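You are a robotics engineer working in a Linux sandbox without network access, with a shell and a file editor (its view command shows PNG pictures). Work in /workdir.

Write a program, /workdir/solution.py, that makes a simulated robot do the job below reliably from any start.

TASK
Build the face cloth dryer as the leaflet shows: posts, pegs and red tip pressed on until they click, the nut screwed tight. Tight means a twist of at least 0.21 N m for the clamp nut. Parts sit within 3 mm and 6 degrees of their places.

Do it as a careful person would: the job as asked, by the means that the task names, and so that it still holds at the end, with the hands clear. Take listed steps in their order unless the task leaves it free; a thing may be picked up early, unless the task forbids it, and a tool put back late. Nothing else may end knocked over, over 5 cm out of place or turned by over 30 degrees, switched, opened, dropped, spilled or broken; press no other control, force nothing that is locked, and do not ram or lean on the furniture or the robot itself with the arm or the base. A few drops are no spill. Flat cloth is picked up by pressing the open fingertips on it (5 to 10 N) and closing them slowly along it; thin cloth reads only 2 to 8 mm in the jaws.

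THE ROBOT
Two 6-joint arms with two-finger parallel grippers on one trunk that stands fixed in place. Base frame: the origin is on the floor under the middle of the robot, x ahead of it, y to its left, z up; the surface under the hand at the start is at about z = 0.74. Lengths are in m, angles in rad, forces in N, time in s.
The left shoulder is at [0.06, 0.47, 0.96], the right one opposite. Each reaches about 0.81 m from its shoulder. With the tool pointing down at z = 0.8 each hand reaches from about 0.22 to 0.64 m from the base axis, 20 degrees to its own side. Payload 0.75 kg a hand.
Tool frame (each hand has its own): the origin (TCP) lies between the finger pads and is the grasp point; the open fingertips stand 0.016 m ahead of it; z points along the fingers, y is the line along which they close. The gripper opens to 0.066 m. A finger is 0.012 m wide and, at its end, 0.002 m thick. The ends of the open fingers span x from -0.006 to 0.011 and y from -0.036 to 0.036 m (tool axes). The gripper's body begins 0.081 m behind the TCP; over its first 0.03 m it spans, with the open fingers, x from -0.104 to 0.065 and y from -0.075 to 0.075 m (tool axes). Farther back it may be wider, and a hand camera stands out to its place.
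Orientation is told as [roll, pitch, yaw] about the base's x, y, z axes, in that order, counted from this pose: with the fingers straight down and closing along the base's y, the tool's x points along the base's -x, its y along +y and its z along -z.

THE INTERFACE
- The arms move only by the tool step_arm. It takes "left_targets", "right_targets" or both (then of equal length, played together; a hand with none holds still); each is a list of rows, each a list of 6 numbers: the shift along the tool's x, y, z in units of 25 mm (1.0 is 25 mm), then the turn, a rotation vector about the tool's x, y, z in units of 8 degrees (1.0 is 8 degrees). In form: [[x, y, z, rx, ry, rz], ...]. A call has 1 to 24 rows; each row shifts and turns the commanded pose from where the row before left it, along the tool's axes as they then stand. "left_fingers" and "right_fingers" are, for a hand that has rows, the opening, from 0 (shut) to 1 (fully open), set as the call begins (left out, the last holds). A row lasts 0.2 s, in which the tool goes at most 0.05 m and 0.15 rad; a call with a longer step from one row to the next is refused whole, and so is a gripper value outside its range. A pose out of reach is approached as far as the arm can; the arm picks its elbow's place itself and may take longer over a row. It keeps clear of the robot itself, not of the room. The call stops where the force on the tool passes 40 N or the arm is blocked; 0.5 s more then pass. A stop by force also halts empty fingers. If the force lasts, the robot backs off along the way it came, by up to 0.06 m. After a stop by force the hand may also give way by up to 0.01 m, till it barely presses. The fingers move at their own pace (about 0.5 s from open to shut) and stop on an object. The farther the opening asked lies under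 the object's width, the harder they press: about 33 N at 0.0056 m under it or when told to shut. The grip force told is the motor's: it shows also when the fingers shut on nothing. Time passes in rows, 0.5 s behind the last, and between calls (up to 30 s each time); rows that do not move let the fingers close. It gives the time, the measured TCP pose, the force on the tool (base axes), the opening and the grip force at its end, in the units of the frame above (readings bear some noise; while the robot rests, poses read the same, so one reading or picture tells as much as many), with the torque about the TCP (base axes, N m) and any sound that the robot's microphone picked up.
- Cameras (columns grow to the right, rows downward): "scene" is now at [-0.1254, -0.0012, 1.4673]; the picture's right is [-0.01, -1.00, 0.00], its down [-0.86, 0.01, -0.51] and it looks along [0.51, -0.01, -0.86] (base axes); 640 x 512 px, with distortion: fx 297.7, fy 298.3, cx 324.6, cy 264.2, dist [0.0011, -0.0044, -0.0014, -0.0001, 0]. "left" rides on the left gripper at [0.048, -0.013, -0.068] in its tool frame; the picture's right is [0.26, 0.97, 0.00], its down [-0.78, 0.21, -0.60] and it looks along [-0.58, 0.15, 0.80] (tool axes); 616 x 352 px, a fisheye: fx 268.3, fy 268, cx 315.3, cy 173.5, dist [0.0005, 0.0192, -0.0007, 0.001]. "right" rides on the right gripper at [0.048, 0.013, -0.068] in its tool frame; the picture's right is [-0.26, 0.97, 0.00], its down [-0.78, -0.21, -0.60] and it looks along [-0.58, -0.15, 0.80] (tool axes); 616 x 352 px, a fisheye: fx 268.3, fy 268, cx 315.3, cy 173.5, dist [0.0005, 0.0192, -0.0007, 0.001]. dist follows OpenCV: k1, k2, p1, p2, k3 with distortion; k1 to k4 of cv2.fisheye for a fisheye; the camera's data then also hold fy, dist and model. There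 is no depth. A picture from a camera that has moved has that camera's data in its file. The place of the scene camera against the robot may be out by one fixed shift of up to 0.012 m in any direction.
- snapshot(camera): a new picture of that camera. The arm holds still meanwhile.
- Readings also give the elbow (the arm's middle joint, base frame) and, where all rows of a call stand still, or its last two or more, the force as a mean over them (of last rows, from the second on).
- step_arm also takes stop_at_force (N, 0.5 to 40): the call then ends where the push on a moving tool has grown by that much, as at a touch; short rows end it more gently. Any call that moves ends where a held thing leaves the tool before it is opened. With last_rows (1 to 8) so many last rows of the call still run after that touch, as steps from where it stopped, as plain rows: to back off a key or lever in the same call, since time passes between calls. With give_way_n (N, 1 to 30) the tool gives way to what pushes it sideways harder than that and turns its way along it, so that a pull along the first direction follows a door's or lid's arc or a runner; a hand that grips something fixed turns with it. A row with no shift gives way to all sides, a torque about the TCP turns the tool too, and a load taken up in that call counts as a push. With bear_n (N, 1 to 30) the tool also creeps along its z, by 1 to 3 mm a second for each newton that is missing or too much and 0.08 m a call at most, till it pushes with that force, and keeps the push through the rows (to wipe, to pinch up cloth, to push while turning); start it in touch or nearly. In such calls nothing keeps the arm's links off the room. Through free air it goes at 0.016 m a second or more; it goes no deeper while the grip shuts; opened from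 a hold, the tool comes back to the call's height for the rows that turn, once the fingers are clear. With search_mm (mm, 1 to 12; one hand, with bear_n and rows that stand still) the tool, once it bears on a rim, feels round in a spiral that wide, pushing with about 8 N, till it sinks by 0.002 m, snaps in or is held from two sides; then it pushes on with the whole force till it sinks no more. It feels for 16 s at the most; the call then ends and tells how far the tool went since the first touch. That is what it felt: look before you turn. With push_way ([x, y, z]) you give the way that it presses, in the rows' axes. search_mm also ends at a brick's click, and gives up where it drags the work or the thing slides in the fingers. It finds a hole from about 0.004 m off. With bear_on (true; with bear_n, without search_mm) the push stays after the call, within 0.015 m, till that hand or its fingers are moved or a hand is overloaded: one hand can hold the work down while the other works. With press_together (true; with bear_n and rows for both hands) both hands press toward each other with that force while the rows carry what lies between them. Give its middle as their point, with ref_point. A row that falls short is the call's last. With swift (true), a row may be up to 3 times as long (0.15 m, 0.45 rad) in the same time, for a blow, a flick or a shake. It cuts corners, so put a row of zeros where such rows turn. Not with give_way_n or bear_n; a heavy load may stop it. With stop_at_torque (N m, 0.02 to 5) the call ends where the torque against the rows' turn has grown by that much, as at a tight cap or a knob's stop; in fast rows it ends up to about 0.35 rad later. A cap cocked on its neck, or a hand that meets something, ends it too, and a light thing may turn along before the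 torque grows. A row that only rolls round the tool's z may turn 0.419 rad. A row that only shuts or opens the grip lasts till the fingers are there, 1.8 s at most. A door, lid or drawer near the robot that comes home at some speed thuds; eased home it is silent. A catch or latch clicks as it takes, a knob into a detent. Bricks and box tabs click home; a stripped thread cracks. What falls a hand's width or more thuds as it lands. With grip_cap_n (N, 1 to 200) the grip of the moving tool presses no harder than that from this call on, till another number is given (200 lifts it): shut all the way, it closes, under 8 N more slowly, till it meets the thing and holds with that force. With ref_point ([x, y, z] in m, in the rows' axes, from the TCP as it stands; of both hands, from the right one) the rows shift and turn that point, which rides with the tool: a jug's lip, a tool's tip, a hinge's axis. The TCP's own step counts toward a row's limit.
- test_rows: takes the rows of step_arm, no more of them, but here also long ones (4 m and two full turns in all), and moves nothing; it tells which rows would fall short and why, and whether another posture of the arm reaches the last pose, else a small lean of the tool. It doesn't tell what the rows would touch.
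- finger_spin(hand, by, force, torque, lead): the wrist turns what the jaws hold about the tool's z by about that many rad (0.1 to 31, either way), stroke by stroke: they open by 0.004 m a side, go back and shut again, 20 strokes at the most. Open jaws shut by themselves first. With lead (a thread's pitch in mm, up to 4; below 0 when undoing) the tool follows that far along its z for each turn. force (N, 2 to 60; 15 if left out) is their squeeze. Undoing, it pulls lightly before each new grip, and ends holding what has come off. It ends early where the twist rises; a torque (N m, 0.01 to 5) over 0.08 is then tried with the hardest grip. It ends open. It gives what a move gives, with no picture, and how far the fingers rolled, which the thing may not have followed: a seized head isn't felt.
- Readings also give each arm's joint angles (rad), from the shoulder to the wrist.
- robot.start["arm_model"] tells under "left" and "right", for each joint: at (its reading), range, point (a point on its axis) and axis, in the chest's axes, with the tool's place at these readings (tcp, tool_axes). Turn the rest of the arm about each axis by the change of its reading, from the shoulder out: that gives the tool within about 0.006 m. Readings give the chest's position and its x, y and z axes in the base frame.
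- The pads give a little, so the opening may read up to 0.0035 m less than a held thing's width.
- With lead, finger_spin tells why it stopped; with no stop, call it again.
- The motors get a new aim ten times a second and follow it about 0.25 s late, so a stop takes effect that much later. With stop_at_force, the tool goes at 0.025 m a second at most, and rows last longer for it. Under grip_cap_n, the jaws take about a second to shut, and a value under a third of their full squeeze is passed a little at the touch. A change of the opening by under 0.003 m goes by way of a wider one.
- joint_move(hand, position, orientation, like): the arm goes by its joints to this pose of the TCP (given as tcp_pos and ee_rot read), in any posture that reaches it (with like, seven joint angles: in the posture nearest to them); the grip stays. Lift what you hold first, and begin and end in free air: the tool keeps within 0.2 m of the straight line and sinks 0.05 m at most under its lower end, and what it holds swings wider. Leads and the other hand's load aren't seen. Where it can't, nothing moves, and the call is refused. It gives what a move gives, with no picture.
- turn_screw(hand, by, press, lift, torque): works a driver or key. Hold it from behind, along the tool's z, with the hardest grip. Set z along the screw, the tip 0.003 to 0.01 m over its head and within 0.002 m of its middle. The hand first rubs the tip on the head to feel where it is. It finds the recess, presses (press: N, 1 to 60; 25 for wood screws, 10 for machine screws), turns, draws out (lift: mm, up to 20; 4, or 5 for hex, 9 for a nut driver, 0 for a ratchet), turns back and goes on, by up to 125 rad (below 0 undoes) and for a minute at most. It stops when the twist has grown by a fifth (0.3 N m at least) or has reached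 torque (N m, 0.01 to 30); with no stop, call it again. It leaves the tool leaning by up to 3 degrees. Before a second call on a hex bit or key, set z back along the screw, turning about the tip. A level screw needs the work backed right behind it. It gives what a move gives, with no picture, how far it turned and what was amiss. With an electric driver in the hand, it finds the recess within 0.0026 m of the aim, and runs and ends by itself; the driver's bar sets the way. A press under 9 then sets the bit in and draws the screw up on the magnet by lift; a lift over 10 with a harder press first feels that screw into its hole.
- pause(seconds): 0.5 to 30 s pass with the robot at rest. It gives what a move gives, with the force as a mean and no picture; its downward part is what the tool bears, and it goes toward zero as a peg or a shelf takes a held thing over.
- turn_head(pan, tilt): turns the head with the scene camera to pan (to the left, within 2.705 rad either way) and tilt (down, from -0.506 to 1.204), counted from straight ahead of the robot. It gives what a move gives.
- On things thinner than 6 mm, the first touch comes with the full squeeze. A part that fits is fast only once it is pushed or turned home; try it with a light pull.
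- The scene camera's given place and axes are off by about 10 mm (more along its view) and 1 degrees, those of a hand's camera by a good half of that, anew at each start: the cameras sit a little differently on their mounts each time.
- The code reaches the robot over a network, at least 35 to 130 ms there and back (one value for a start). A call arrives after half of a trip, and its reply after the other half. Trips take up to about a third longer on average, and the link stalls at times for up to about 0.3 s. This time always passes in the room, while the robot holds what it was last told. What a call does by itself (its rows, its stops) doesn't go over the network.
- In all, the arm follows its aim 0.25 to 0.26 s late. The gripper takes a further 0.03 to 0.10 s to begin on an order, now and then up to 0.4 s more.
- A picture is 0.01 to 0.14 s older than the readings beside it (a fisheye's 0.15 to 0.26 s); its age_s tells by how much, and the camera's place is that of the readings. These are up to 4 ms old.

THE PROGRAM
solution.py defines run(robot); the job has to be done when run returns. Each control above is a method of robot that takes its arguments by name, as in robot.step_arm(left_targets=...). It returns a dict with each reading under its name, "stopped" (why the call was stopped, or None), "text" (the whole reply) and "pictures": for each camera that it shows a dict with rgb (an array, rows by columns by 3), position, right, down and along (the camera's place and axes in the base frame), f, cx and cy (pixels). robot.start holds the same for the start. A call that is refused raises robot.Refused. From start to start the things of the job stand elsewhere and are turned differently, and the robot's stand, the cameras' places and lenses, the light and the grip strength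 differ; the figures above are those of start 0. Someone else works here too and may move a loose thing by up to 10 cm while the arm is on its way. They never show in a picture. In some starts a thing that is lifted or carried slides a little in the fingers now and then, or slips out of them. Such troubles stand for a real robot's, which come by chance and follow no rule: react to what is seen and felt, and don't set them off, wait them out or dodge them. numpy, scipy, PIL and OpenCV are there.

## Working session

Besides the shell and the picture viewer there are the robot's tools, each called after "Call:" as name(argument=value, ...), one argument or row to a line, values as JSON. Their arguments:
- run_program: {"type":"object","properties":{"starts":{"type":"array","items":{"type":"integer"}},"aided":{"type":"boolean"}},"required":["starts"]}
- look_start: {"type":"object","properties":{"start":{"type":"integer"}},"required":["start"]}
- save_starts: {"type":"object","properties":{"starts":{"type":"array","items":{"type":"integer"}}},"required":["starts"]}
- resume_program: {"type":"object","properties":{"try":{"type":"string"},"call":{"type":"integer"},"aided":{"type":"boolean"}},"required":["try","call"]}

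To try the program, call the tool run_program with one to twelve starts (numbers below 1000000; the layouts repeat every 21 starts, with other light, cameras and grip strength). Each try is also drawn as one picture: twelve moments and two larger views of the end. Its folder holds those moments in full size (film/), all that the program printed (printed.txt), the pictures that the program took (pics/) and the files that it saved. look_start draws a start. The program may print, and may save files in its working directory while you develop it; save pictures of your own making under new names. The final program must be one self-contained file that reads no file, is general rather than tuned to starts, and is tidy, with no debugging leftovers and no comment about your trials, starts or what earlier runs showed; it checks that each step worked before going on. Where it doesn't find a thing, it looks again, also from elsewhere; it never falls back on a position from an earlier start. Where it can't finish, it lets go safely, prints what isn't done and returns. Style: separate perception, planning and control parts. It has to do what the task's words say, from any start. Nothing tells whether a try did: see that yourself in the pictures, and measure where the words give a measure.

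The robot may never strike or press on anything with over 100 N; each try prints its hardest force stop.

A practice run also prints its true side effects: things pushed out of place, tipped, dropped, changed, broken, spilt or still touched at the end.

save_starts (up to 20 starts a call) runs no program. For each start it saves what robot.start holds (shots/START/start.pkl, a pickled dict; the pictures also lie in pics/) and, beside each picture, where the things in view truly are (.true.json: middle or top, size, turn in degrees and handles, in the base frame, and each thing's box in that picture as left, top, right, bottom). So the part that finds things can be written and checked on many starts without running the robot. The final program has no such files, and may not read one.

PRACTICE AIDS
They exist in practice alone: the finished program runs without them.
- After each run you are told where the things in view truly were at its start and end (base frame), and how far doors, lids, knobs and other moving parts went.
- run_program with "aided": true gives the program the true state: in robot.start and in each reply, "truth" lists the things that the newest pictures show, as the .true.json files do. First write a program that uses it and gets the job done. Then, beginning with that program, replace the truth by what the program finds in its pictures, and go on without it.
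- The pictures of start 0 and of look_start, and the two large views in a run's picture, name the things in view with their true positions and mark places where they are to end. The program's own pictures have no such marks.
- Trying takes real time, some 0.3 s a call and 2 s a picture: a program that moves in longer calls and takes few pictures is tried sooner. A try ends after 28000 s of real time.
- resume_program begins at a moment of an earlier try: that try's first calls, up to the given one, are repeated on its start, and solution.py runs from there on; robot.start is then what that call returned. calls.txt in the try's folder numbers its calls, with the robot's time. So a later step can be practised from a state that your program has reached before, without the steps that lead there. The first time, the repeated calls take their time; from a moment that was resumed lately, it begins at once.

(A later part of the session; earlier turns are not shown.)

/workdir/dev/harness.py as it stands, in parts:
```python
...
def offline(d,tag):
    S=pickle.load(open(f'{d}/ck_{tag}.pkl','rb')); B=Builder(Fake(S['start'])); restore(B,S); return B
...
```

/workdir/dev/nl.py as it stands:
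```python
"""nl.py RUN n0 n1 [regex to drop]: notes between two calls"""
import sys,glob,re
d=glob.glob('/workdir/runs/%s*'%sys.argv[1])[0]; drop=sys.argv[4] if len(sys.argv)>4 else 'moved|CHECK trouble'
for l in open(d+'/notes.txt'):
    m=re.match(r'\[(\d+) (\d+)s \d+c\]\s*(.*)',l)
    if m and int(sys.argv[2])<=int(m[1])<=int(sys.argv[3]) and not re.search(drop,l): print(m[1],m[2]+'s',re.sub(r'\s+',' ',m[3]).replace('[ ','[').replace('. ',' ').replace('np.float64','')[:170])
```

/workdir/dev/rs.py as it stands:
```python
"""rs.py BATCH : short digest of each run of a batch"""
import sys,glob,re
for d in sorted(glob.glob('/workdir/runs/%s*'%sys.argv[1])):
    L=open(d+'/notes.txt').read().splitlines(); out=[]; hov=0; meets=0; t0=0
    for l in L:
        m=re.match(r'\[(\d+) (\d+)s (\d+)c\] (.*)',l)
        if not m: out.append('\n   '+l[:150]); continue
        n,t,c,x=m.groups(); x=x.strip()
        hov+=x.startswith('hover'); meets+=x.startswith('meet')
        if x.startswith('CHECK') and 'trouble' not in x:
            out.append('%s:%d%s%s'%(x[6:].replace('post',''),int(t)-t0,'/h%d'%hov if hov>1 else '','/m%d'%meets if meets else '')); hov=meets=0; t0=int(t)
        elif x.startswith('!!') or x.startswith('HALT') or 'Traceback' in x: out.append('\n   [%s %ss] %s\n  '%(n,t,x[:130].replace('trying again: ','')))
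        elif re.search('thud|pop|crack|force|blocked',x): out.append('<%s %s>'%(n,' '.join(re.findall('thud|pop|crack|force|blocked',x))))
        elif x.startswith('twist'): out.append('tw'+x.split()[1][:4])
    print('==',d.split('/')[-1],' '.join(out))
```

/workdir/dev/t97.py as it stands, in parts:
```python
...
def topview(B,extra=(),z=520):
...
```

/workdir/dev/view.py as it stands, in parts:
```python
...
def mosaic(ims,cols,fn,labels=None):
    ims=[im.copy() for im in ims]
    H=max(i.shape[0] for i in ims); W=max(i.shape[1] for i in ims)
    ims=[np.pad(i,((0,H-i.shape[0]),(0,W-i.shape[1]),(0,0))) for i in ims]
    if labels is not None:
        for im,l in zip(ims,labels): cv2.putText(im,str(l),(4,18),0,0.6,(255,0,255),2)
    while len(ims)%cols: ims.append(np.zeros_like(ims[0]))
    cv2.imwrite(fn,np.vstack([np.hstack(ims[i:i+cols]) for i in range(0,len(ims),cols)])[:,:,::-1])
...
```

```bash
cd /workdir/src; sed -n 1,400p h_planner.py | cut -c1-200 | head -c 29000
```

```text
# ======================================================================
# Planning: grasps, routes, places and viewpoints
# ======================================================================

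class Trouble(Exception):
    """A step did not go as planned."""


class World:
    """What is known of the table and of the things on it."""

    def __init__(self, hands):
        self.hands, self.parts = hands, make_parts()
        self.height = 0.74
        self.stand = Body("robot's stand", slab_shape(-300, 190, -700, 700, -300, 0), pose=shift(z=0.85))
        self.table = Body("table", slab_shape(0, 900, 0, 1800, -60, 0))
        self.wall = Body("wall", slab_shape(-700, 900, -200, -30, -100, 900))
        self.neighbour = Body("next table", slab_shape(0, 900, 1270, 1800, 0, 110))
        self.set_table(shift(0.25, -0.59, self.height))
        self.board, self.rack = Body("board", board_shape(), "wood"), Body("rack", rack_shape(), "wood")
        self.leaflet = Body("leaflet", leaflet_shape(), "white")
        self.foot = self.parts["foot"][0]
        self.surveyed = self.foot_placed = False
        self.imagined = []

    def set_table(self, corner):
        """Place the table by its near right corner, with the wall on its right and the next table on its left."""
        self.table.pose = self.wall.pose = self.neighbour.pose = corner
        self.front_edge = corner[0, 3] + corner[0, 1] * (-0.1 - corner[1, 3])

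    def things(self, *without):
        """All that has a known place, but for the robot and the bare table."""
        every = [self.board, self.rack, self.leaflet] + [part for parts in self.parts.values() for part in parts]
        return [body for body in every if body.pose is not None and body not in without]

    def obstacles(self, *without):
        return [self.table, self.stand, self.wall, self.neighbour] + self.imagined + self.things(*without)

    def finished(self, site):
        """The bodies of the dryer as it will stand at this site, by name."""
        bodies = {"foot": [self.foot.moved(frame(self.foot.pose[:3, :3], site))]}
        for name, under, seats in STEPS:
            bodies[name] = [self.parts[name][0].moved(parent.pose @ seat) for parent in bodies[under] for seat in seats]
        return bodies

    @contextmanager
    def imagining(self, dryer, name):
        """Take the dryer as an obstacle, as far as it will be built when the last part of this name is fetched."""
        names = list(dryer)[:list(dryer).index(name) + (len(dryer[name]) > 1)]
        self.imagined = [body for earlier in names for body in dryer[earlier]]
        try:
            yield
        finally:
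            self.imagined = []

    def built(self):
        return [self.foot] + [part for parts in self.parts.values() for part in parts if part.parent]

    def above(self, part):
        """A part of the dryer and all that it carries."""
        return [part] + [body for other in self.built() if other.parent is part for body in self.above(other)]

    def correct(self, part, pose):
        """Give a part of the dryer a new pose. What it carries follows, and a post draws along what is under it."""
        twist, upper = offset(pose, part.pose), self.above(part)
        change = nudge(shift(*part.pose[:3, 3]), twist) @ shift(*-part.pose[:3, 3])
        drawn = shift(*twist[:3] * (part.name != "arm"))
        for body in self.built():
            body.pose = (change if body in upper else drawn) @ body.pose

    def straighten(self):
        """Set the crown upright, and its arms and pegs on their seats but for their swing."""
        post, hub = (self.parts[name][0] for name in ("threaded post", "hub"))
        self.correct(post, frame(turn_onto(post.pose[:3, 2], EZ), hub.middle) @ shift(*-hub.middle) @ post.pose)
        for part in self.parts["arm"] + self.parts["peg"]:
            if part.parent:
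                seat = part.parent.pose @ part.seat
                part.pose = seat @ frame(rz(np.clip(offset(part.pose, seat)[5], -0.08, 0.08)))

    def open_steps(self):
        """The leaflet's steps that are not done: the part's name, and the free places for it."""
        steps = []
        for name, under, seats in STEPS:
            places = [(parent, seat) for parent in self.parts[under] for seat in seats if not any(
                part.parent is parent and np.allclose(part.seat[:3, 3], seat[:3, 3], atol=MM) for part in self.parts[name])]
            steps += [(name, places)] if places else []
        return steps

    def loose(self, *without):
        return [body for body in self.things(self.foot, *without) if isinstance(body, Part) and not body.parent]


class Choices:
    """For each grip of a kind, the cheapest way to take it up or to set it down with one hand."""

    def __init__(self, hand, poses, costs, postures, gaps):
        """costs, postures and gaps have a row for each pose of the part and a column for each grip."""
        self.hand, self.which = hand, costs.argmin(0)
        column = np.arange(costs.shape[1])
        self.poses, self.costs = poses[self.which], costs[self.which, column]
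        self.postures, self.gaps = postures[self.which, column], gaps[self.which, column]


class Planner:
    HOVER, LIFT, BACK = 55 * MM, 35 * MM, 35 * MM
    HANDOVER, REGRASP = 0.9, 1.2

    def __init__(self, world, rng):
        self.world, self.rng = world, rng

    def _choices(self, hand, poses, grips, widths, lift, back, rate, exact=False):
        """Rate all reachable pairs of pose and grip, with the fingers well apart or, failing that, less.

        Exact moves need a well bent wrist.
        """
        tools = (poses[:, None] @ grips).reshape(-1, 4, 4)
        widths = np.tile(widths, len(poses))
        postures, strain = hand.postures(tools, raised(tools, lift), tools @ shift(z=-back))
        strain = strain + 1.5 * exact * ramp(np.abs(postures[:, 4]), 0.6, 0.25)
        live = np.flatnonzero(np.isfinite(strain) & (apply_each(tools, EZ * -0.14)[:, 2] > self.world.height + 0.04))
        tall = self.world.obstacles(*(part for part in self.world.loose() if part.colour or part in (hand.load, hand.other.load)))
        for step in (0, back / 2, back):
            live = live[hand.link_room(hand.nearest(tools[live] @ shift(z=-step), postures[live]), tall, 5 * MM) > 0]
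        costs, gaps = np.full(len(tools), np.inf), np.zeros(len(tools))
        for gap, extra in ((Kind.GAP, 0.0), (2.3 * MM, 0.5)):
            cost = strain[live] + extra + rate(tools[live], widths[live], gap)
            better = cost < costs[live]
            costs[live[better]], gaps[live[better]] = cost[better], gap
            live = live[cost > strain[live] + 0.5]
        shape = (len(poses), len(grips))
        return Choices(hand, poses, costs.reshape(shape), postures.reshape(*shape, 6), gaps.reshape(shape))

    @staticmethod
    def _rate(checks, cost=0.0):
        """Add penalties for lack of room to a cost. Each check: tools, openings, obstacles, least and ample room, weight."""
        cost = cost + np.zeros(len(checks[0][0]))
        for tools, openings, obstacles, least, ample, weight in checks:
            live = np.flatnonzero(np.isfinite(cost))
            room = gripper_room(tools[live], openings[live], obstacles, ample)
            cost[live] += np.where(room > least, weight * ramp(room, ample, least) ** 2, np.inf)
        return cost

    def pickings(self, hand, part, pose=None):
        """The ways to pick the part up from where it lies, or from another pose."""
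        kind, pose = part.kind, part.pose if pose is None else pose
        loose = self.world.loose(part)
        firm = self.world.obstacles(part, *loose)

        def rate(tools, widths, gap):
            wide = widths + 2 * gap
            return self._rate([(tools, wide, firm, 0.6 * MM, 1.2 * MM, 0.2), (tools, widths, firm, 0.4 * MM, 0.5 * MM, 0),
                               (tools @ shift(z=-5 * MM), wide, firm, 0.6 * MM, 4 * MM, 1),
                               (tools, wide, loose, -3 * MM, 3 * MM, 3), (tools, widths, loose, -3 * MM, 1 * MM, 2)] +
                              [(trip, wide, firm + loose, -1 * MM, 4 * MM, 1) for trip in
                               (tools @ shift(z=-15 * MM), tools @ shift(z=-30 * MM), raised(tools, 15 * MM))] +
                              [(trip, wide, firm + loose, 4 * MM, 10 * MM, 0.5) for trip in
                               (tools @ shift(z=-self.HOVER), raised(tools, self.LIFT))])

        tools, widths, costs, _ = kind.approaches
        choices = self._choices(hand, pose @ kind.shape.copies, tools, widths, self.LIFT, self.HOVER, rate)
        under_another = kind.cloud.room(raised(pose, 6 * MM)[None], loose, 0.0)[0] < -1.5 * MM
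        choices.costs += costs + 2.0 * under_another
        return choices

    def placings(self, hand, part, goals, joining, held=False):
        """The ways to join the part, or to put it down, at any of the goals; for the grip in hand or for all."""
        kind, obstacles = part.kind, self.world.obstacles(part)
        if held:
            grips, widths, flaws = hand.grip[None], np.array([hand.width]), np.array([kind.flaw_of(hand.grip)])
        else:
            grips, widths, flaws = kind.grips, kind.widths, kind.flaws + 0.5 * kind.weakness
        flaws = flaws if joining else np.zeros(len(grips))
        lift = kind.lift if joining else self.LIFT
        least, ample = (1.5 * MM, 6 * MM) if joining else (-1 * MM, 0)

        def rate(tools, widths, gap):
            wide = widths + 2 * gap
            return self._rate([(tools, wide, obstacles, least, ample, 0.6)] +
                              [(trip, wide, obstacles, 2 * MM, 6 * MM, 0.4) for trip in
                               (tools @ shift(z=-15 * MM), raised(tools, lift / 2))] +
                              [(trip, wide, obstacles, 4 * MM, 10 * MM, 0.4) for trip in
                               (tools @ shift(z=-self.BACK), raised(tools, lift))])

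        poses = (np.array(goals)[:, None] @ kind.shape.copies).reshape(-1, 4, 4)
        usable = np.where(np.isfinite(flaws)[:, None, None], grips, np.nan)
        choices = self._choices(hand, poses, usable, widths, lift, self.BACK, rate, exact=joining)
        choices.costs += flaws
        choices.which //= len(kind.shape.copies)
        return choices

    @staticmethod
    def partners(kind, grip, width):
        """For each grip of the kind, the cost of sharing the part with this one, and the best copy of it."""
        grips = (kind.shape.copies[:, None] @ kind.grips).reshape(-1, 4, 4)
        wide = np.tile(kind.widths + 2 * kind.GAP, len(kind.shape.copies))
        cost = np.where(grips[:, :3, 2] @ grip[:3, 2] < 0.5, 0.0, np.inf)
        for mine, theirs in ((0, 0), (0, 0.025), (0.025, 0)):
            live = np.flatnonzero(np.isfinite(cost))
            room = gripper_room(grips[live] @ shift(z=-theirs), wide[live],
                                gripper_bodies(grip @ shift(z=-mine), width + 2 * kind.GAP), 12 * MM)
            cost[live] = np.maximum(cost[live], np.where(room > 4 * MM, 0.6 * ramp(room, 12 * MM, 4 * MM), np.inf))
        cost = cost.reshape(-1, len(kind.grips))
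        return cost.min(0), cost.argmin(0)

    def prospects(self, part, goals):
        """For each hand and grip, the cost of joining the part with at most 0, 1, 2 and 3 handovers on the way."""
        kind, hands = part.kind, self.world.hands
        levels = [{hand: self.placings(hand, part, goals, joining=True).costs for hand in hands}]
        for _ in range(0 if kind.stands else 3):
            level = {hand: costs.copy() for hand, costs in levels[-1].items()}
            for hand in hands:
                onward = levels[-1][hand.other] + kind.weakness
                for i in varied(kind.grips, onward, 14):
                    if i not in kind.partners:
                        kind.partners[i] = self.partners(kind, kind.grips[i], kind.widths[i])[0]
                    np.minimum(level[hand], self.HANDOVER + kind.partners[i] + onward[i], out=level[hand])
            levels.append(level)
        return levels

    def best_pick(self, parts, onward, poses=None):
        """Of all parts, hands and grips the cheapest, counting the way onward: cost, part, choices, grip."""
        options = [(np.inf, None, None, None)]
        for part, pose in zip(parts, poses or [None] * len(parts)):
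            for hand in self.world.hands:
                if np.isfinite(onward[hand]).any():
                    choices = self.pickings(hand, part, pose)
                    total = choices.costs + onward[hand][part.kind.approaches[3]] + part.failures * self.rng.random(len(choices.costs)) * 0.5
                    options.append((total.min() + 0.3 * part.failures, part, choices, total.argmin()))
        return min(options, key=lambda option: option[0])

    def ways_to_lie(self, hand):
        """Lists of turns in which to put the held part down: as it is best taken again, flat anyhow, and as low as the grip allows."""
        shape = hand.load.shape
        yield None
        if not hand.load.kind.stands:
            corners, turns = np.vstack(shape.corners) - shape.middle, Rotation.random(600, self.rng).as_matrix()
            yield [R for R in shape.rests if np.ptp(corners @ R[2]) < 1.1 * shape.radius]
            for steep in (0.65, 0.9):
                yield sorted(turns[turns[:, 2] @ hand.grip[:3, 2] < -steep], key=lambda R: np.ptp(corners @ R[2]))[:3]

    def spots(self, part, rate, keep_off=(), lying=None):
        """For one free place after another, best first by their rating, the poses in which the part may rest there."""
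        world, shape, cloud = self.world, part.shape, part.kind.cloud
        boards = [world.board, world.rack]
        others = world.things(part, *boards) + list(keep_off)
        places = apply(world.table.pose, grid([0.03, 0.05 + shape.radius, 0], [0.5, 1.08 - shape.radius, 0], 0.012).reshape(-1, 3))
        places[:, 2] = ground_at(places, boards, world.height)
        room = np.min([body.shape.distance(apply(inv(body.pose), places + EZ * height))
                       for body in others for height in (4 * MM, 12 * MM)], 0)
        score = np.where(room > 0.02, rate(places) + 0.5 * ramp(room - shape.radius, 0.045, 0), np.inf)
        corners = np.vstack(shape.corners) - shape.middle
        lying = lying or (shape.rests[:1] if part.kind.stands else shape.rests[1:3])
        turns = [rz(yaw) @ R for R in lying for yaw in np.arange(0, 360, 30 if shape.symmetry == 1 else 360) * DEG]
        rests = np.array([frame(R, -EZ * (corners @ R[2]).min()) for R in turns])
        outlines = corners @ rests[:, :3, :3].transpose(0, 2, 1) * (1 + 8 * MM / shape.radius)
        for i in np.argsort(score)[:np.isfinite(score).sum()]:
            if np.isfinite(score[i]):
                around = places[i] + outlines
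                level = (ground_at(around, boards, world.height) == places[i, 2]) & (around[..., 0] > world.front_edge + 0.01)
                poses = shift(*places[i]) @ rests[level.all(1)] @ shift(*-shape.middle)
                poses = poses[cloud.room(raised(poses, 8 * MM), boards, 8 * MM) > 7 * MM]
                poses = poses[cloud.room(poses, others, 15 * MM) > 14 * MM]
                if len(poses):
                    score[np.linalg.norm(places - places[i], axis=1) < 0.04] = np.inf
                    yield list(poses)

    def handy_spots(self, part, hand, site, keep_off=(), lying=None):
        """Free places that are easy for this hand, not far from the part and not near the dryer's site or the table's edge."""
        def rate(places):
            from_site, from_part = (np.linalg.norm((places - point)[:, :2], axis=1) for point in (site, part.middle))
            at_edge = ramp(places[:, 0] - self.world.front_edge - part.shape.radius, 0.06, 0) * (3 if lying else 0.5)
            return 8 * np.abs(hand.reach(places) - 0.42) + 2 * ramp(from_site, 0.3, 0.1) + from_part + at_edge

        return self.spots(part, rate, keep_off, lying)

    def best_move(self, part, poses):
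        """The cheapest way for one hand to take the part to one of these poses: cost, choices, grip."""
        ends = {hand: self.placings(hand, part, poses, joining=False).costs for hand in self.world.hands}
        imagined, self.world.imagined = self.world.imagined, []
        cost, _, choices, i = self.best_pick([part], ends)
        self.world.imagined = imagined
        return cost, choices, i

    def ferry_spots(self, part, onward):
        """Free places, best first, from which a hand can take the part onward; and what that costs."""
        receiver = min(onward, key=lambda hand: onward[hand].min())
        near_part = receiver.reach(part.middle) < 0.7

        def rate(places):
            far = [hand.reach(places) for hand in (receiver, receiver.other)]
            return 3 * ramp(far[0], 0.48, 0.75) ** 2 + (0.2 if near_part else 2) * ramp(far[1], 0.5, 0.75) ** 2

        spots = list(islice(self.spots(part, rate), 8))
        costs = [self.best_pick([part], onward, poses[:1])[0] for poses in spots]
        return [(costs[i], spots[i]) for i in np.argsort(costs) if np.isfinite(costs[i])]

    def _drag_ways(self, part, limit):
        """Free straight ways to drag a part, best first by the cost of taking it at their end, which is under the limit."""
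        world, cloud, others = self.world, part.kind.cloud, self.world.things(part) + [self.world.wall]
        ways = np.array([[*way, 0] for length in (0.03, 0.055, 0.09) for way in regular(24, length)])
        stations = np.array([shift(*way * share + EZ * 3 * MM) for way in ways for share in np.linspace(0, 1, 8)]) @ part.pose
        room = cloud.room(stations, others, 2.5 * MM).reshape(len(ways), -1)
        ways = ways[(room.min(1) > room[:, 0] - MM) & (part.middle[0] + ways[:, 0] > world.front_edge + part.shape.radius)]
        reach = np.min([hand.reach(part.middle + ways) for hand in world.hands], 0)
        order, anyhow = np.argsort(np.abs(reach - 0.45)), {hand: np.zeros(len(part.kind.grips)) for hand in world.hands}
        best = np.r_[order[:8], order[8::3]]
        costs = np.array([min(self.best_pick([part], anyhow, [shift(*way) @ part.pose])[0], 6) for way in ways[best]])
        return [ways[best[i]] for i in np.argsort(costs + 10 * np.abs(reach[best] - 0.45))[:10] if costs[i] < limit]

    def _drag_spots(self, part, way, behind, count):
        """Random places for the fingertips to begin a drag: on the ground behind the part, or on its top."""
        skin = apply(part.pose, part.kind.cloud.points.reshape(-1, 3))
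        spine = part.pose @ (shift(*part.shape.middle) if part.shape.spine is None else part.shape.spine)
        if behind:
            spots = part.middle - unit(way) * self.rng.uniform(0.3, 1.3, (count, 1)) * part.shape.radius
            spots[:, 2] = ground_at(spots, self.world.things(), self.world.height) + 4 * MM
        else:
            spots = apply(spine, EZ * self.rng.uniform(-0.3, 0.3, (count, 1)) * part.shape.radius)
            spots -= unit(way) * (6 if part.kind.raked else 3) * MM
            spots[:, 2] = skin[np.argsort(np.linalg.norm(skin[:, :2] - spine[:2, 3], axis=1))[:len(skin) // 5], 2].max()
        return spots

    def dragging(self, part, limit=np.inf, count=3000):
        """How to drag a part with the shut fingertips: hand, posture, tool, way and whether from behind; or None."""
        hand, obstacles = min(self.world.hands, key=lambda hand: hand.reach(part.middle)), self.world.obstacles(part)
        shut = np.zeros(count)
        for behind, way in product([True] * part.kind.raked + [False], self._drag_ways(part, limit)):
            spots = self._drag_spots(part, way, behind, count)
            tools = self._pointing(hand, spots, [-0.8, -1.1, -np.pi], [0.8, 0, np.pi])
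            tools[:, :3, 3] = spots - tools[:, :3, :3] @ FINGERTIP + np.abs(tools[:, 2, :1]) * EZ * 5 * MM
            stations = [shift(*way * share) @ tools for share in (0, 0.5, 1)]
            postures, costs = hand.postures(*stations, raised(tools, self.LIFT), raised(stations[-1], self.LIFT))
            costs = costs + behind * (30 * np.linalg.norm(spots - part.middle, axis=1) + 0.5 * np.abs(tools[:, :3, 0] @ unit(way)))
            checks = [(station, shut, obstacles, 1.5 * MM, 8 * MM, 0.5) for station in stations]
            checks += [(raised(station, self.LIFT), shut + 30 * MM, obstacles, 8 * MM, 20 * MM, 0.5) for station in stations[::2]]
            costs = self._rate(checks + behind * [(tools, shut, [part], 0.5 * MM, 3 * MM, 0.3)], costs)
            costs[hand.link_room(np.nan_to_num(postures), obstacles, 5 * MM) <= 0] = np.inf
            if np.isfinite(costs.min()):
                return hand, postures[costs.argmin()], tools[costs.argmin()], way, behind
        return None

    def meeting(self, giver, grip, count=12000):
        """Postures of both hands for a handover to this grip, or None."""
        world, taker, part = self.world, giver.other, giver.load
        poses = np.tile(np.eye(4), (count, 1, 1))
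        poses[:, :3, :3] = Rotation.random(count, self.rng).as_matrix()
        poses[:, :3, 3] = self.rng.uniform([world.front_edge + 0.1, -0.25, world.height + 0.1],
                                           [world.front_edge + 0.28, 0.25, world.height + 0.52], (count, 3))
        poses = poses @ shift(*-part.shape.middle)
        mine, theirs = poses @ giver.grip, poses @ grip
        (given, cost), (taken, strain) = (hand.postures(tools, tools @ shift(z=-self.HOVER))
                                          for hand, tools in ((giver, mine), (taker, theirs)))
        cost = cost + strain + 1.5 * poses[:, 2, 3] + 0.05 * np.abs(given - giver.joints).max(1)
        order, obstacles = np.argsort(np.nan_to_num(cost, nan=np.inf))[:np.isfinite(cost).sum()], world.obstacles(part)
        for first in range(0, len(order), 300):
            best = order[first:first + 300]
            for hand, q in ((giver, given), (taker, taken)):
                best = best[hand.room(q[best], obstacles, 31 * MM) > 30 * MM]
            for i in best:
                if min(giver.link_room(given[i], taker.bodies(taken[i]), 0.02)[0],
                       taker.link_room(taken[i], giver.bodies(given[i]), 0.02)[0]) > 0.01:
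                    return given[i], taken[i]
        return None

    def _pointing(self, hand, targets, low, high):
        """Randomly turned tool frames; their yaw counts from the bearing of each target, their pitch from straight down."""
        bearing = np.arctan2(*(targets - hand.shoulder)[:, 1::-1].T)
        angles = self.rng.uniform(low, high, (len(targets), 3)) + bearing[:, None] * EX
        tools = np.tile(np.eye(4), (len(targets), 1, 1))
        tools[:, :3, :3] = Rotation.from_euler("ZYZ", angles + [0, np.pi, 0]).as_matrix()
        return tools

    def views(self, hand, targets, distances, elevations, obstacles, margin):
        """Random free postures, one try for each target, from which the camera looks at it; and their strain."""
        mount = hand.rig.mount
        tools = self._pointing(hand, targets, [-1.3, -1.7, -np.pi], [1.3, 0.5, np.pi])
        sight = tools[:, :3, :3] @ mount[:3, :3] @ unit([0, -0.2, 1])
        eyes = targets - sight * self.rng.uniform(*distances, (len(targets), 1))
        tools[:, :3, 3] = eyes - tools[:, :3, :3] @ mount[:3, 3]
        steep = np.arcsin(-sight[:, 2]) / DEG
        postures, strain = hand.postures(tools[(steep > elevations[0]) & (steep < elevations[1])])
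        postures, strain = postures[np.isfinite(strain)], strain[np.isfinite(strain)]
        free = hand.room(postures, obstacles, margin + MM) > margin
        return postures[free], strain[free]

    def best_view(self, hand, points, blockers, obstacles, eye, depth):
        """A posture from which the camera sees most of these points, across the sight from another eye; or None."""
        middle = points.mean(0)
        near = 0.1 + np.ptp(points, axis=0).max() / 3
        postures, strain = self.views(hand, np.tile(middle, (1200, 1)), (near, near + depth), (10, 60), obstacles, 22 * MM)
        eyes = (hand.tools(postures) @ hand.rig.mount)[:, :3, 3]
        cost = 0.4 * strain + 0.12 * np.abs(postures - hand.joints).max(1) + 4 * np.linalg.norm(eyes - middle, axis=1)
        cost += 0.8 * (unit(eyes - middle) @ unit(eye - middle)) ** 2
        best = np.argsort(cost)[:40]
        unseen = np.array([hidden(points, eyes[i], blockers).mean() for i in best])
        return postures[best[np.argmin(cost[best] + 2 * unseen)]] if len(best) else None

    def survey_views(self, hands, lenses, cells, count, obstacles):
```

```bash
cd /workdir/dev; cat t97.py; ls /workdir/runs/033_start52 | head -30; cat harness.py | head -120; python nl.py 033_start52 1150 1330 'moved|CHECK trouble|^board|^dryer|^search|^dragged' | cut -c1-150 | tail -50
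```

```text
from harness import *
def topview(B,extra=(),z=520):
    W=B.world; im=np.full((int(.75*z),int(1.35*z),3),230,np.uint8)
    px=lambda p:np.c_[(.68-p[:,1])*z,(.95-p[:,0])*z].astype(np.int32)
    C=dict(wood=(190,150,100),teal=(0,140,130),yellow=(220,190,0),white=(255,255,255),dark=(50,50,50),red=(220,0,0))
    cv2.polylines(im,[px(apply(W.table.pose,np.array([[0,1.2,0],[0,0,0],[.8,0,0]])))],False,(0,0,0))
    for b in list(W.things())+list(extra):
        for c in sorted(b.shape.corners,key=lambda c:c[:,2].max()):
            H=cv2.convexHull(px(apply(b.pose,c))); cv2.fillPoly(im,[H],(255,0,255) if b in extra else C.get(b.colour,(150,150,150))); cv2.polylines(im,[H],True,(90,90,90))
    for h in W.hands:
        for r in (.68,.74): cv2.circle(im,tuple(px(h.shoulder[None])[0].tolist()),int(r*z),(0,0,255))
    return im
if __name__=='__main__':
    mosaic([topview(offline('/workdir/v','w%s'%s)) for s in sys.argv[1:]],2,'/workdir/v/a.png',sys.argv[1:])
aims.pkl
calls.txt
ck_coupler1.pkl
ck_dish1.pkl
ck_foot.pkl
ck_hub1.pkl
ck_shortpost1.pkl
ck_survey.pkl
ck_threadedpost1.pkl
ck_trouble284.pkl
film
film.png
fits.pkl
log.pkl
n0
notes.txt
pics
printed.txt
solution.py
"""dev: runs the Builder with logging, checkpoints and resume"""
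import sys; sys.path.insert(0,'/workdir/dev')
import os; os.environ['OPENBLAS_NUM_THREADS']='1'
import core, traceback
from core import *
cv2.setNumThreads(1)
class Counter(Log):
    n=0; B=None
    def __getattr__(s,name):
        f=Log.__getattr__(s,name)
        def g(**k):
            s.n+=1; r=f(**k)
            if s.B: pickle.dump((s.n,[(v.aim,v.aim_known) for v in s.B.servos.values()]),s._a); s._a.flush()
            return r
        return g
def state(B):
    W=B.world; parts=[p for ps in W.parts.values() for p in ps]
    return dict(parts=[(p.name,p.pose,parts.index(p.parent) if p.parent else None,p.seat,p.failures) for p in parts],flags=(W.surveyed,W.foot_placed),bias=[list(B.link.biases[h]) for h in W.hands],
        fix=[b.pose for b in (W.table,W.board,W.rack,W.leaflet)],edge=W.front_edge,
        hands=[(h.rig.nominal_mount,h.rig.chain.shoulder,h.rig.errors,h.rig.white,parts.index(h.load) if h.load else None,h.grip,h.width,B.servos[h].aim,B.servos[h].aim_known,h.joints,h.opening) for h in W.hands])
def restore(B,S):
    W=B.world; parts=[p for ps in W.parts.values() for p in ps]
    for p,(n,T,par,seat,f) in zip(parts,S['parts']): p.pose,p.parent,p.seat,p.failures=T,None if par is None else parts[par],seat,f
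    for b,T in zip((W.table,W.board,W.rack,W.leaflet),S['fix']): b.pose=T
    W.set_table(W.table.pose); W.surveyed,W.foot_placed=S.get('flags',(True,True))
    for h,b in zip(W.hands,S.get('bias',[])): B.link.biases[h]=list(b)
    for h,x in zip(W.hands,S['hands']):
        h.rig.nominal_mount,h.rig.chain.shoulder,h.rig.errors,h.rig.white,l,h.grip,h.width,B.servos[h].aim,B.servos[h].aim_known,h.joints,h.opening=x; h.load=None if l is None else parts[l]
        B.scout.lenses[h].refresh()
class Fake:
    Refused=Exception
    def __init__(s,start): s.start=start
def offline(d,tag):
    S=pickle.load(open(f'{d}/ck_{tag}.pkl','rb')); B=Builder(Fake(S['start'])); restore(B,S); return B
def begin(robot,ck=None):
    robot=Counter(robot); out=open('notes.txt','w',buffering=1)
    core.note=lambda *w:print('[%d %.0fs %.0fc]'%(robot.n,robot.last['time'],time.process_time()),*w,file=out)
    core.print=lambda *w,**k:core.note('!!',*w)
    S=ck and pickle.load(open(ck,'rb'))
    if S: robot.start=S['start']; robot.n=S['n']
    open('n0','w').write(str(robot.n)); B=Builder(robot)
    if S: restore(B,S)
    robot.B=B; robot._a=open('aims.pkl','wb')
    def save(tag): pickle.dump(dict(state(B),start=robot.start,n=robot.n),open(f'ck_{tag}.pkl','wb')); core.note('CHECK',tag)
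    B.save=save; fits=open('fits.pkl','wb'); m=B.scout.measure
    def measure(pictures,doubts,**k):
        before=state(B); r=m(pictures,doubts,**k); parts=[p for ps in B.world.parts.values() for p in ps]
        pickle.dump(dict(n=robot.n,before=before,after=state(B),doubts={parts.index(b.members[0]):c for b,c in doubts.items()},groups={parts.index(b.members[0]):([parts.index(m) for m in b.members],b.pose) for b in doubts if b not in parts},k=k,pics=[([h.rig for h in B.world.hands].index(p.rig),p.joints_read,p.opening,p.jitter) for p in pictures],r=r),fits); fits.flush(); return r
    B.scout.measure=measure
    return B
class Halt(BaseException): pass
def stages(robot,ck=None,until=None,limit=2600,skip=(),few=False):
    """run the job from a checkpoint, saving one after each step"""
    B=begin(robot,ck); W=B.world; step=B.next_step; core.STEPS[:]=[s for s in STEPS if s[0] not in skip]
    if few:
        core.STEPS[5]=('arm','hub',STEPS[5][2][::3]); o=W.open_steps
        W.open_steps=lambda:[(n,q) for n,p in o() for q in [[x for x in p if n!='peg' or x[0].parent]] if q]
    def next_step():
        if B.link.reading['time']>limit: raise Halt('time')
        name='survey' if not W.surveyed else 'foot' if not W.foot_placed else W.open_steps()[0][0] if W.open_steps() else None
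        try: r=step()
        except Trouble: B.save('trouble%d'%B.link.robot.n); raise
        if name:
            tag=name.replace(' ','')+(str(sum(p.parent is not None for p in W.parts[name])) if name not in ('survey','foot') else ''); B.save(tag)
            if tag==until: raise Halt('until')
        return r
    B.next_step=next_step
    try: B.build()
    except Halt as e: core.note('HALT',e)
    except Exception: core.note(traceback.format_exc()); print(traceback.format_exc()[-200:])
    print('open:',[(n,len(p)) for n,p in W.open_steps()][:2])
    return B
1242 2800s look dish 0.78 [0.7 -0.1 -0.4 0.1 -0.2 -0.3]
1242 2800s drag dish [0.432 -0.171 0.748] [0.021 -0.021 0 ] [0.692 0.593 1.732 0.002 0.614 0.052] False
1245 2804s dragged [0 0 0 0 0 0.]
1246 2806s dragged [9.5 -13.1 -3.5 -0.6 0.2 -0.2]
1250 2812s dryer [1.4 -1.4 0 -0 0 0.2] 0.8611611004946416 ((0.9003351693088594), 354)
1250 2812s board board 0.0014450381306109206 ((0.895360071778233), 486) ((0.8681691966548122), 486)
1250 2812s board rack 0.003372515577220736 ((0.7526685071890874), 1449) ((0.7284004961433811), 1449)
1250 2812s search ['dish'] [0.349 -0.322] [0.583 -0.042]
1267 2847s tidy coupler [0.399 0.206 0.767] later 1.2
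1267 2847s tidy hub [0.576 0.126 0.766] later inf
1267 2847s ferry inf + 0.01
1267 2847s ferry inf + 0.10
1267 2847s site [0.61 -0.055 0.74 ] from [0.61 -0.055 0.74 ] [0.76, 0.689]
1267 2847s tidy coupler [0.399 0.206 0.767] later 1.6
1269 2862s look coupler 0.87 [-0.4 -0.9 -0.9 0.1 0.9 1.5]
1276 2870s grip coupler left miss [1.1 -0.1 0.8] width 25.7/26.8
1283 2878s tidy coupler [0.412 0.168 0.767] later 1.0
1283 2878s tidy hub [0.576 0.126 0.766] later inf
1283 2878s ferry inf + 0.01
1283 2878s ferry inf + 0.10
1283 2878s tidy cover [0.447 -0.005 0.748] later inf
1283 2878s ferry 0.26 + 0.01
1287 2889s look cover 0.78 [0.5 -0.3 1 0.2 -0.1 -1.4]
1292 2895s grip cover left miss [0.6 -0 0.3] width 36.8/36.4
1300 2907s tidy cover [0.497 0.206 0.757] later inf
1300 2907s ferry 0.02 + 0.01
1300 2907s ferry 0.04 + 0.03
1300 2907s ferry 0.08 + 0.06
1300 2907s ferry 0.09 + 0.08
1300 2907s ferry 0.09 + 0.08
1300 2907s ferry 0.23 + 0.13
1300 2907s ferry 0.23 + 0.14
1300 2907s ferry 0.22 + 0.16
1300 2907s tidy nut [0.462 -0.61 0.747] later inf
1300 2907s ferry 0.22 + 0.01
1302 2916s look nut 0.70 [-1.1 0.2 0.3 -0.6 -2.1 -0.5]
1309 2924s grip nut right miss [0.2 -0.7 0.5] width 30.3/31.0
1319 2943s tidy nut [0.401 0.075 0.746] later inf
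1319 2943s ferry 0.02 + 0.01
1319 2943s ferry 0.04 + 0.02
1319 2943s ferry 0.04 + 0.02
1319 2943s ferry 0.04 + 0.02
1319 2943s ferry 0.09 + 0.04
1319 2943s ferry 0.15 + 0.05
1319 2943s ferry 0.09 + 0.07
1319 2943s ferry 0.30 + 0.18
1319 2943s CHECK foot
1319 2943s pick dish 0.99 right [[inf, 0.7]]
1325 2956s look dish 0.65 [0.7 -0.1 -0.2 -0.4 0.3 -0 ]
1329 2961s grip dish right miss [0.4 1.2 -0.7] width 39.4/39.5
```

```bash
cd /workdir/dev; cat > t131.py <<'E'
from harness import *
from t97 import topview
d='/workdir/runs/033_start52'
ims=[topview(offline(d,t)) for t in ('survey','trouble284','foot')]
mosaic(ims,2,'/workdir/v/a.png',['survey','284','foot'])
E
python t131.py; ls /workdir/runs | grep -E 'start(10|31|52)$'; sed -n '/def foot_site/,$p' /workdir/src/h_planner.py
```

```text
020_start10
028_start10
029_start10
033_start52
    def foot_site(self, lenience):
        """Where the foot should stand, or may stay: one hand must reach straight down onto the nut, and the other come near."""
        world = self.world
        left, right = world.board.middle[1], world.rack.middle[1]
        places = grid([world.front_edge + 0.055, right, 0], [0.65, left, 0], 2 * MM).reshape(-1, 3) + EZ * world.height
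        places = np.vstack([places, world.foot.pose[:3, 3]])
        reach = np.sort([hand.reach(places) for hand in world.hands], 0)
        cost = np.maximum(reach[0, :, None] - [0.475, 0.495, 0.52], 0) @ [12, 60, 90] + 2 * reach[1] - 0.7 * (places[:, 1] > 0)
        cost += np.maximum(world.front_edge + [0.09, 0.07, 0.045] - places[:, :1], 0) @ [20, 50, 300]
        for board in (world.board, world.rack):
            beside = np.abs(apply(inv(board.pose), places[:-1]) - board.shape.middle) - (board.shape.high - board.shape.middle)
            cost[:-1] += np.where(np.linalg.norm(np.maximum(beside[:, :2], 0), axis=1) > 0.088, 0, 50)
        cost[-1] -= lenience
        return places[cost.argmin()]

    def crown_pose(self):
        """The threaded post, which is round, turned so that the crown on it leaves no peg's place hard to reach."""
        world, seats = self.world, {name: seats[0] for name, _, seats in STEPS}
        poses = [world.parts["threaded post"][0].pose @ frame(rz(turn)) for turn in np.arange(0, 360, 10) * DEG]
        costs = [min(self.placings(hand, world.parts["peg"][0], [pose @ seats["hub"] @ seats["arm"] @ seats["peg"]], True).costs.min()
                     for hand in world.hands) for pose in poses]
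        worst = np.minimum(costs, 5).reshape(6, -1).max(0)
        return poses[np.argmin(2 * worst + np.roll(worst, 1) + np.roll(worst, -1))]


def varied(grips, costs, count):
    """The indices of some cheap grips that differ from each other."""
    costs, chosen = costs.copy(), []
    while len(chosen) < count and np.isfinite(costs.min()):
        i = costs.argmin()
        chosen.append(i)
        apart = np.linalg.norm(grips[:, :3, 2] - grips[i, :3, 2], axis=1) + np.linalg.norm(grips[:, :3, 3] - grips[i, :3, 3], axis=1) / 0.04
        costs += 0.3 * ramp(apart, 0.9, 0.2)
        costs[i] = np.inf
    return chosen


def shortest_round(start, postures):
    """The postures in an order that keeps the way from the start short."""
    ordered, left = [start], list(postures)
    while left:
        ordered.append(left.pop(int(np.argmin([np.abs(q - ordered[-1]).max() for q in left]))))
    return ordered[1:]
```

View /workdir/v/a.png

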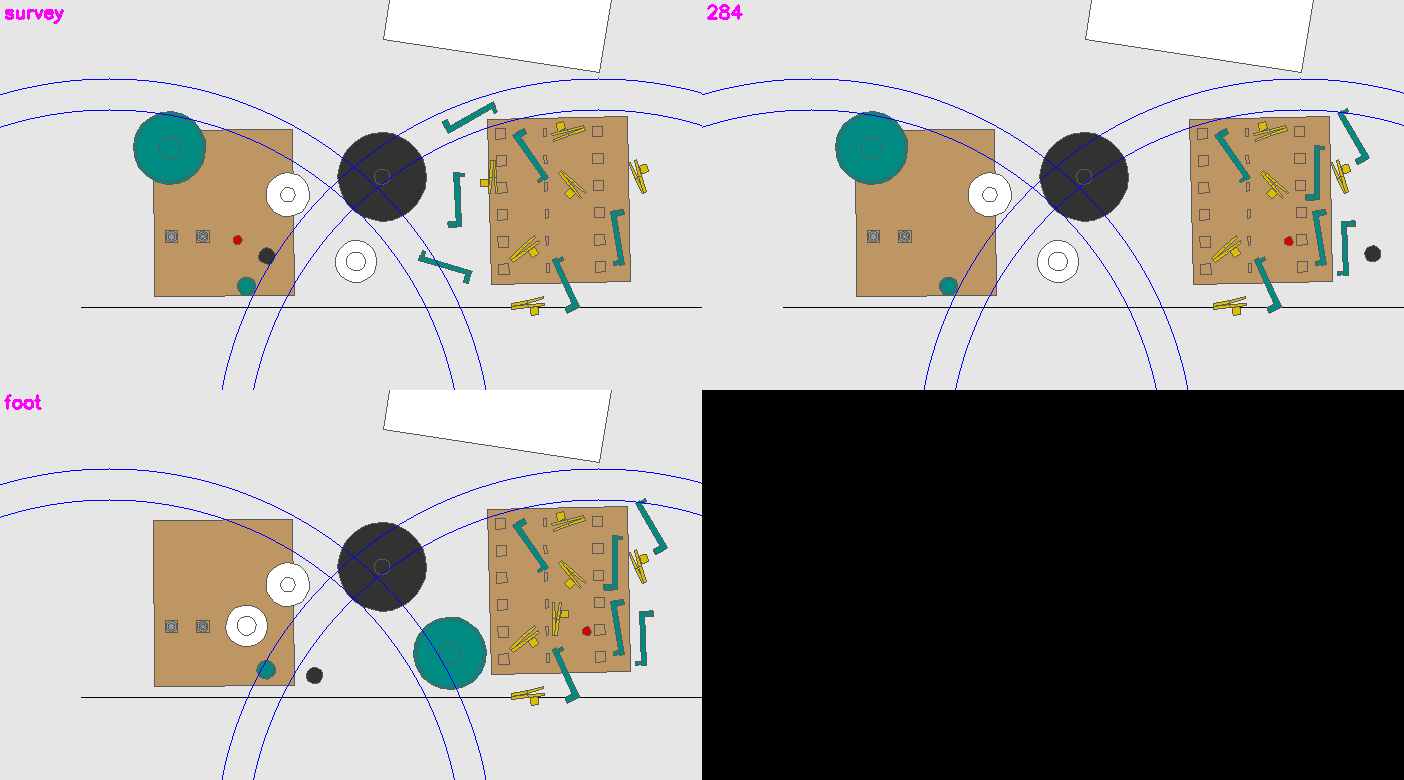

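```bash
cd /workdir/dev; python rs.py 029 | grep -A12 'start10 ' | grep -v '^ *$' | cut -c1-200 | head -14; python nl.py 029_start10 50 520 'moved|CHECK trouble|^board|^dryer|^search|^dragged|^look|^grip|^tug|^fits|^joint|^push|^hover|^touch' | cut -c1-150 | head -70
```

```text
== 029_start10 survey:90 foot:356 dish1:62 short1:50 coupler1:51 threaded1:44 hub1:79 arm1:50 arm2:45 arm3:104/m2 arm4:93/m2 arm5:91/m2 arm6:96/m2 cover1:67 tw0.02 tw0.40 nut1:204 
   [941 1505s] !! the red tip cannot be joined as it lies in the fingers
   redtip1:64 peg1:52 peg2:84/m1 peg3:58 peg4:91/m2 peg5:101/m2 peg6:94/m2 
   [1249 2034s] !! the dryer is built
== 029_start12 survey:91 
   [156 311s] !! the cover is not where it was seen
   foot:574 
   [351 687s] !! the dish slipped out of the left hand
   dish1:104 
   [499 898s] !! the short post does not go in
   short1:231/h16 coupler1:49 threaded1:43 hub1:125/h7 arm1:59 arm2:50 
   [831 1342s] !! the fingers missed the arm
54 90s CHECK survey
54 90s site [0.447 -0.175 0.74 ] from [0.609 -0.054 0.74 ] [0.752, 0.487]
54 90s tidy dish [0.664 0.355 0.755] later inf
54 90s tidy hub [0.575 0.127 0.765] later inf
54 90s ferry inf + 0.00
54 90s ferry inf + 0.01
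54 90s ferry inf + 0.14
56 125s look arm 0.93 [-0.2 -0.5 0.7 -0.9 2.2 0.2]
56 125s drag arm [0.726 -0.224 0.745] [-0.027 0.048 0 ] [0.389 1.113 0.87 -0.12 0.456 -0.046]
61 131s pressed [1.1 0.4 0.7 0.3 -0.2 0 ]
62 134s dragged [-27.6 47.8 0.7 0.1 0.2 -0.1]
65 140s board board 0.001358122370845316 ((0.8255007737850438), 486) ((0.8224118309014347), 486)
65 140s board rack 0.0010281551049886595 ((0.8312447386779624), 1449) ((0.8261053432199514), 1449)
65 140s search ['arm'] [0.572 -0.34 ] [0.834 -0.06 ]
81 179s tidy arm [0.698 -0.178 0.745] later inf
83 187s look arm 0.90 [0.1 -0.2 -0.1 0 -0.2 -0.4]
87 192s grip arm right miss [0.9 -0.8 -0.1] width 5.5/6.6
95 207s tidy arm [0.435 -0.175 0.745] lane
99 216s look arm 0.79 [0.2 0.2 -0 -0.6 -1.1 0.1]
104 222s grip arm right miss [-0.3 -0.5 -0.3] width 9.6/11.1
112 238s tidy arm [0.565 -0.197 0.745] lane
116 246s look arm 0.88 [-0.3 -0.2 -0 -1.9 0.3 -0.2]
119 250s grip arm right miss [0.1 1.2 0.3] width 9.1/9.9
127 262s tidy nut [0.456 0.167 0.754] later inf
127 262s ferry 0.36 + 0.01
129 273s look nut 0.64 [0.9 0.7 0.2 -0.7 1.5 -0.8]
134 279s grip nut left miss [-0.3 0.6 -0.3] width 30.3/31.0
142 292s tidy nut [0.398 -0.095 0.747] lane
146 302s look nut 0.86 [-2.5 1.5 -0.4 -1.8 2.8 -0.3]
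151 308s grip nut right miss [-0 0.7 0.5] width 30.7/31.0
159 320s tidy red tip [0.487 0.223 0.755] later inf
159 320s ferry 0.42 + 0.00
161 330s look red tip 0.88 [-0.4 -0.7 1.5 3.7 -0.8 0.1]
168 337s grip red tip left miss [0.2 1 0.3] width 16.7/17.0
176 351s tidy red tip [0.424 -0.099 0.75 ] lane
180 360s look red tip 0.95 [-1.3 -2.4 1.7 3.5 0.3 0.4]
185 366s grip red tip right miss [-0.6 0.4 -0.6] width 16.8/17.0
193 378s tidy peg [0.608 -0.259 0.754] later 3.7
196 385s look peg 0.66 [-0.1 1 -0.1 -0.4 0.7 -0.1]
200 390s grip peg right miss [-0.2 -0.8 -0.6] width 9.8/11.0
212 411s look foot 0.83 [-0.3 -0.1 -0.6 -0 -0.4 0.3]
215 415s grip foot right miss [0.4 -0.8 -0.1] width 29.7/29.2
220 423s foot 0.87 [0.449 -0.171 0.739]
220 423s site [0.449 -0.171 0.739] from [0.449 -0.171 0.739] [0.75, 0.491]
220 423s tidy dish [0.664 0.355 0.755] later inf
220 423s ferry inf + 0.19
220 423s ferry inf + 0.28
220 423s ferry inf + 0.38
220 423s ferry 1.13 + 0.38
223 429s look dish 0.71 [0.4 -0.2 0 0.1 0.5 -0.1]
228 435s grip dish left miss [-0 -0.3 -1 ] width 38.9/39.5
236 446s tidy hub [0.575 0.127 0.765] later inf
236 446s ferry inf + 0.08
236 446s ferry inf + 0.08
236 446s ferry inf + 0.18
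236 446s CHECK foot
236 446s pick dish 0.67 right [[inf, 0.01]]
243 469s look dish 0.65 [-0.2 0.1 -0.9 -0.2 -0.3 0.3]
248 474s grip dish right miss [-0 -0.3 0.5] width 38.9/39.5
254 486s fits [0.69 0.88] [0.69 0.88]
254 486s joint [0.69 0.88] [-0.6 0.3 0.4 -0.5 -0.3 0.1] astray [0 -2 41.5 -0.4 0.9 -0.1]
257 488s fits [0.71 0.83] [0.7 0.84]
257 488s joint [0.71 0.83] [0.1 -0.3 -0.1 -0.2 -0.1 0 ] astray [-0.9 -1.1 28.6 -0.3 0.2 0.2]
258 490s hover [0.1 -0.4 27.4 -0.4 -0.2 -0.2] [0 0.]
259 491s touch [0.4 -0.8 20.9 -0.6 -0.3 -0.4]
260 494s push 4 [0.3 -0.9 15.4 -0.5 -0.2 0 ]
261 497s push 4 [0.5 -1 3.1 -0.4 -0.3 -0.3]
262 500s push 4 [1.1 -0.3 -0.3 0 -0 0 ]
263 503s push 8 [1.1 -0.2 -0.4 0 -0.1 -0.1]
266 504s fits [0.68 0.9 ] [0.67 0.9 ] [0.68 0.9 ]
```

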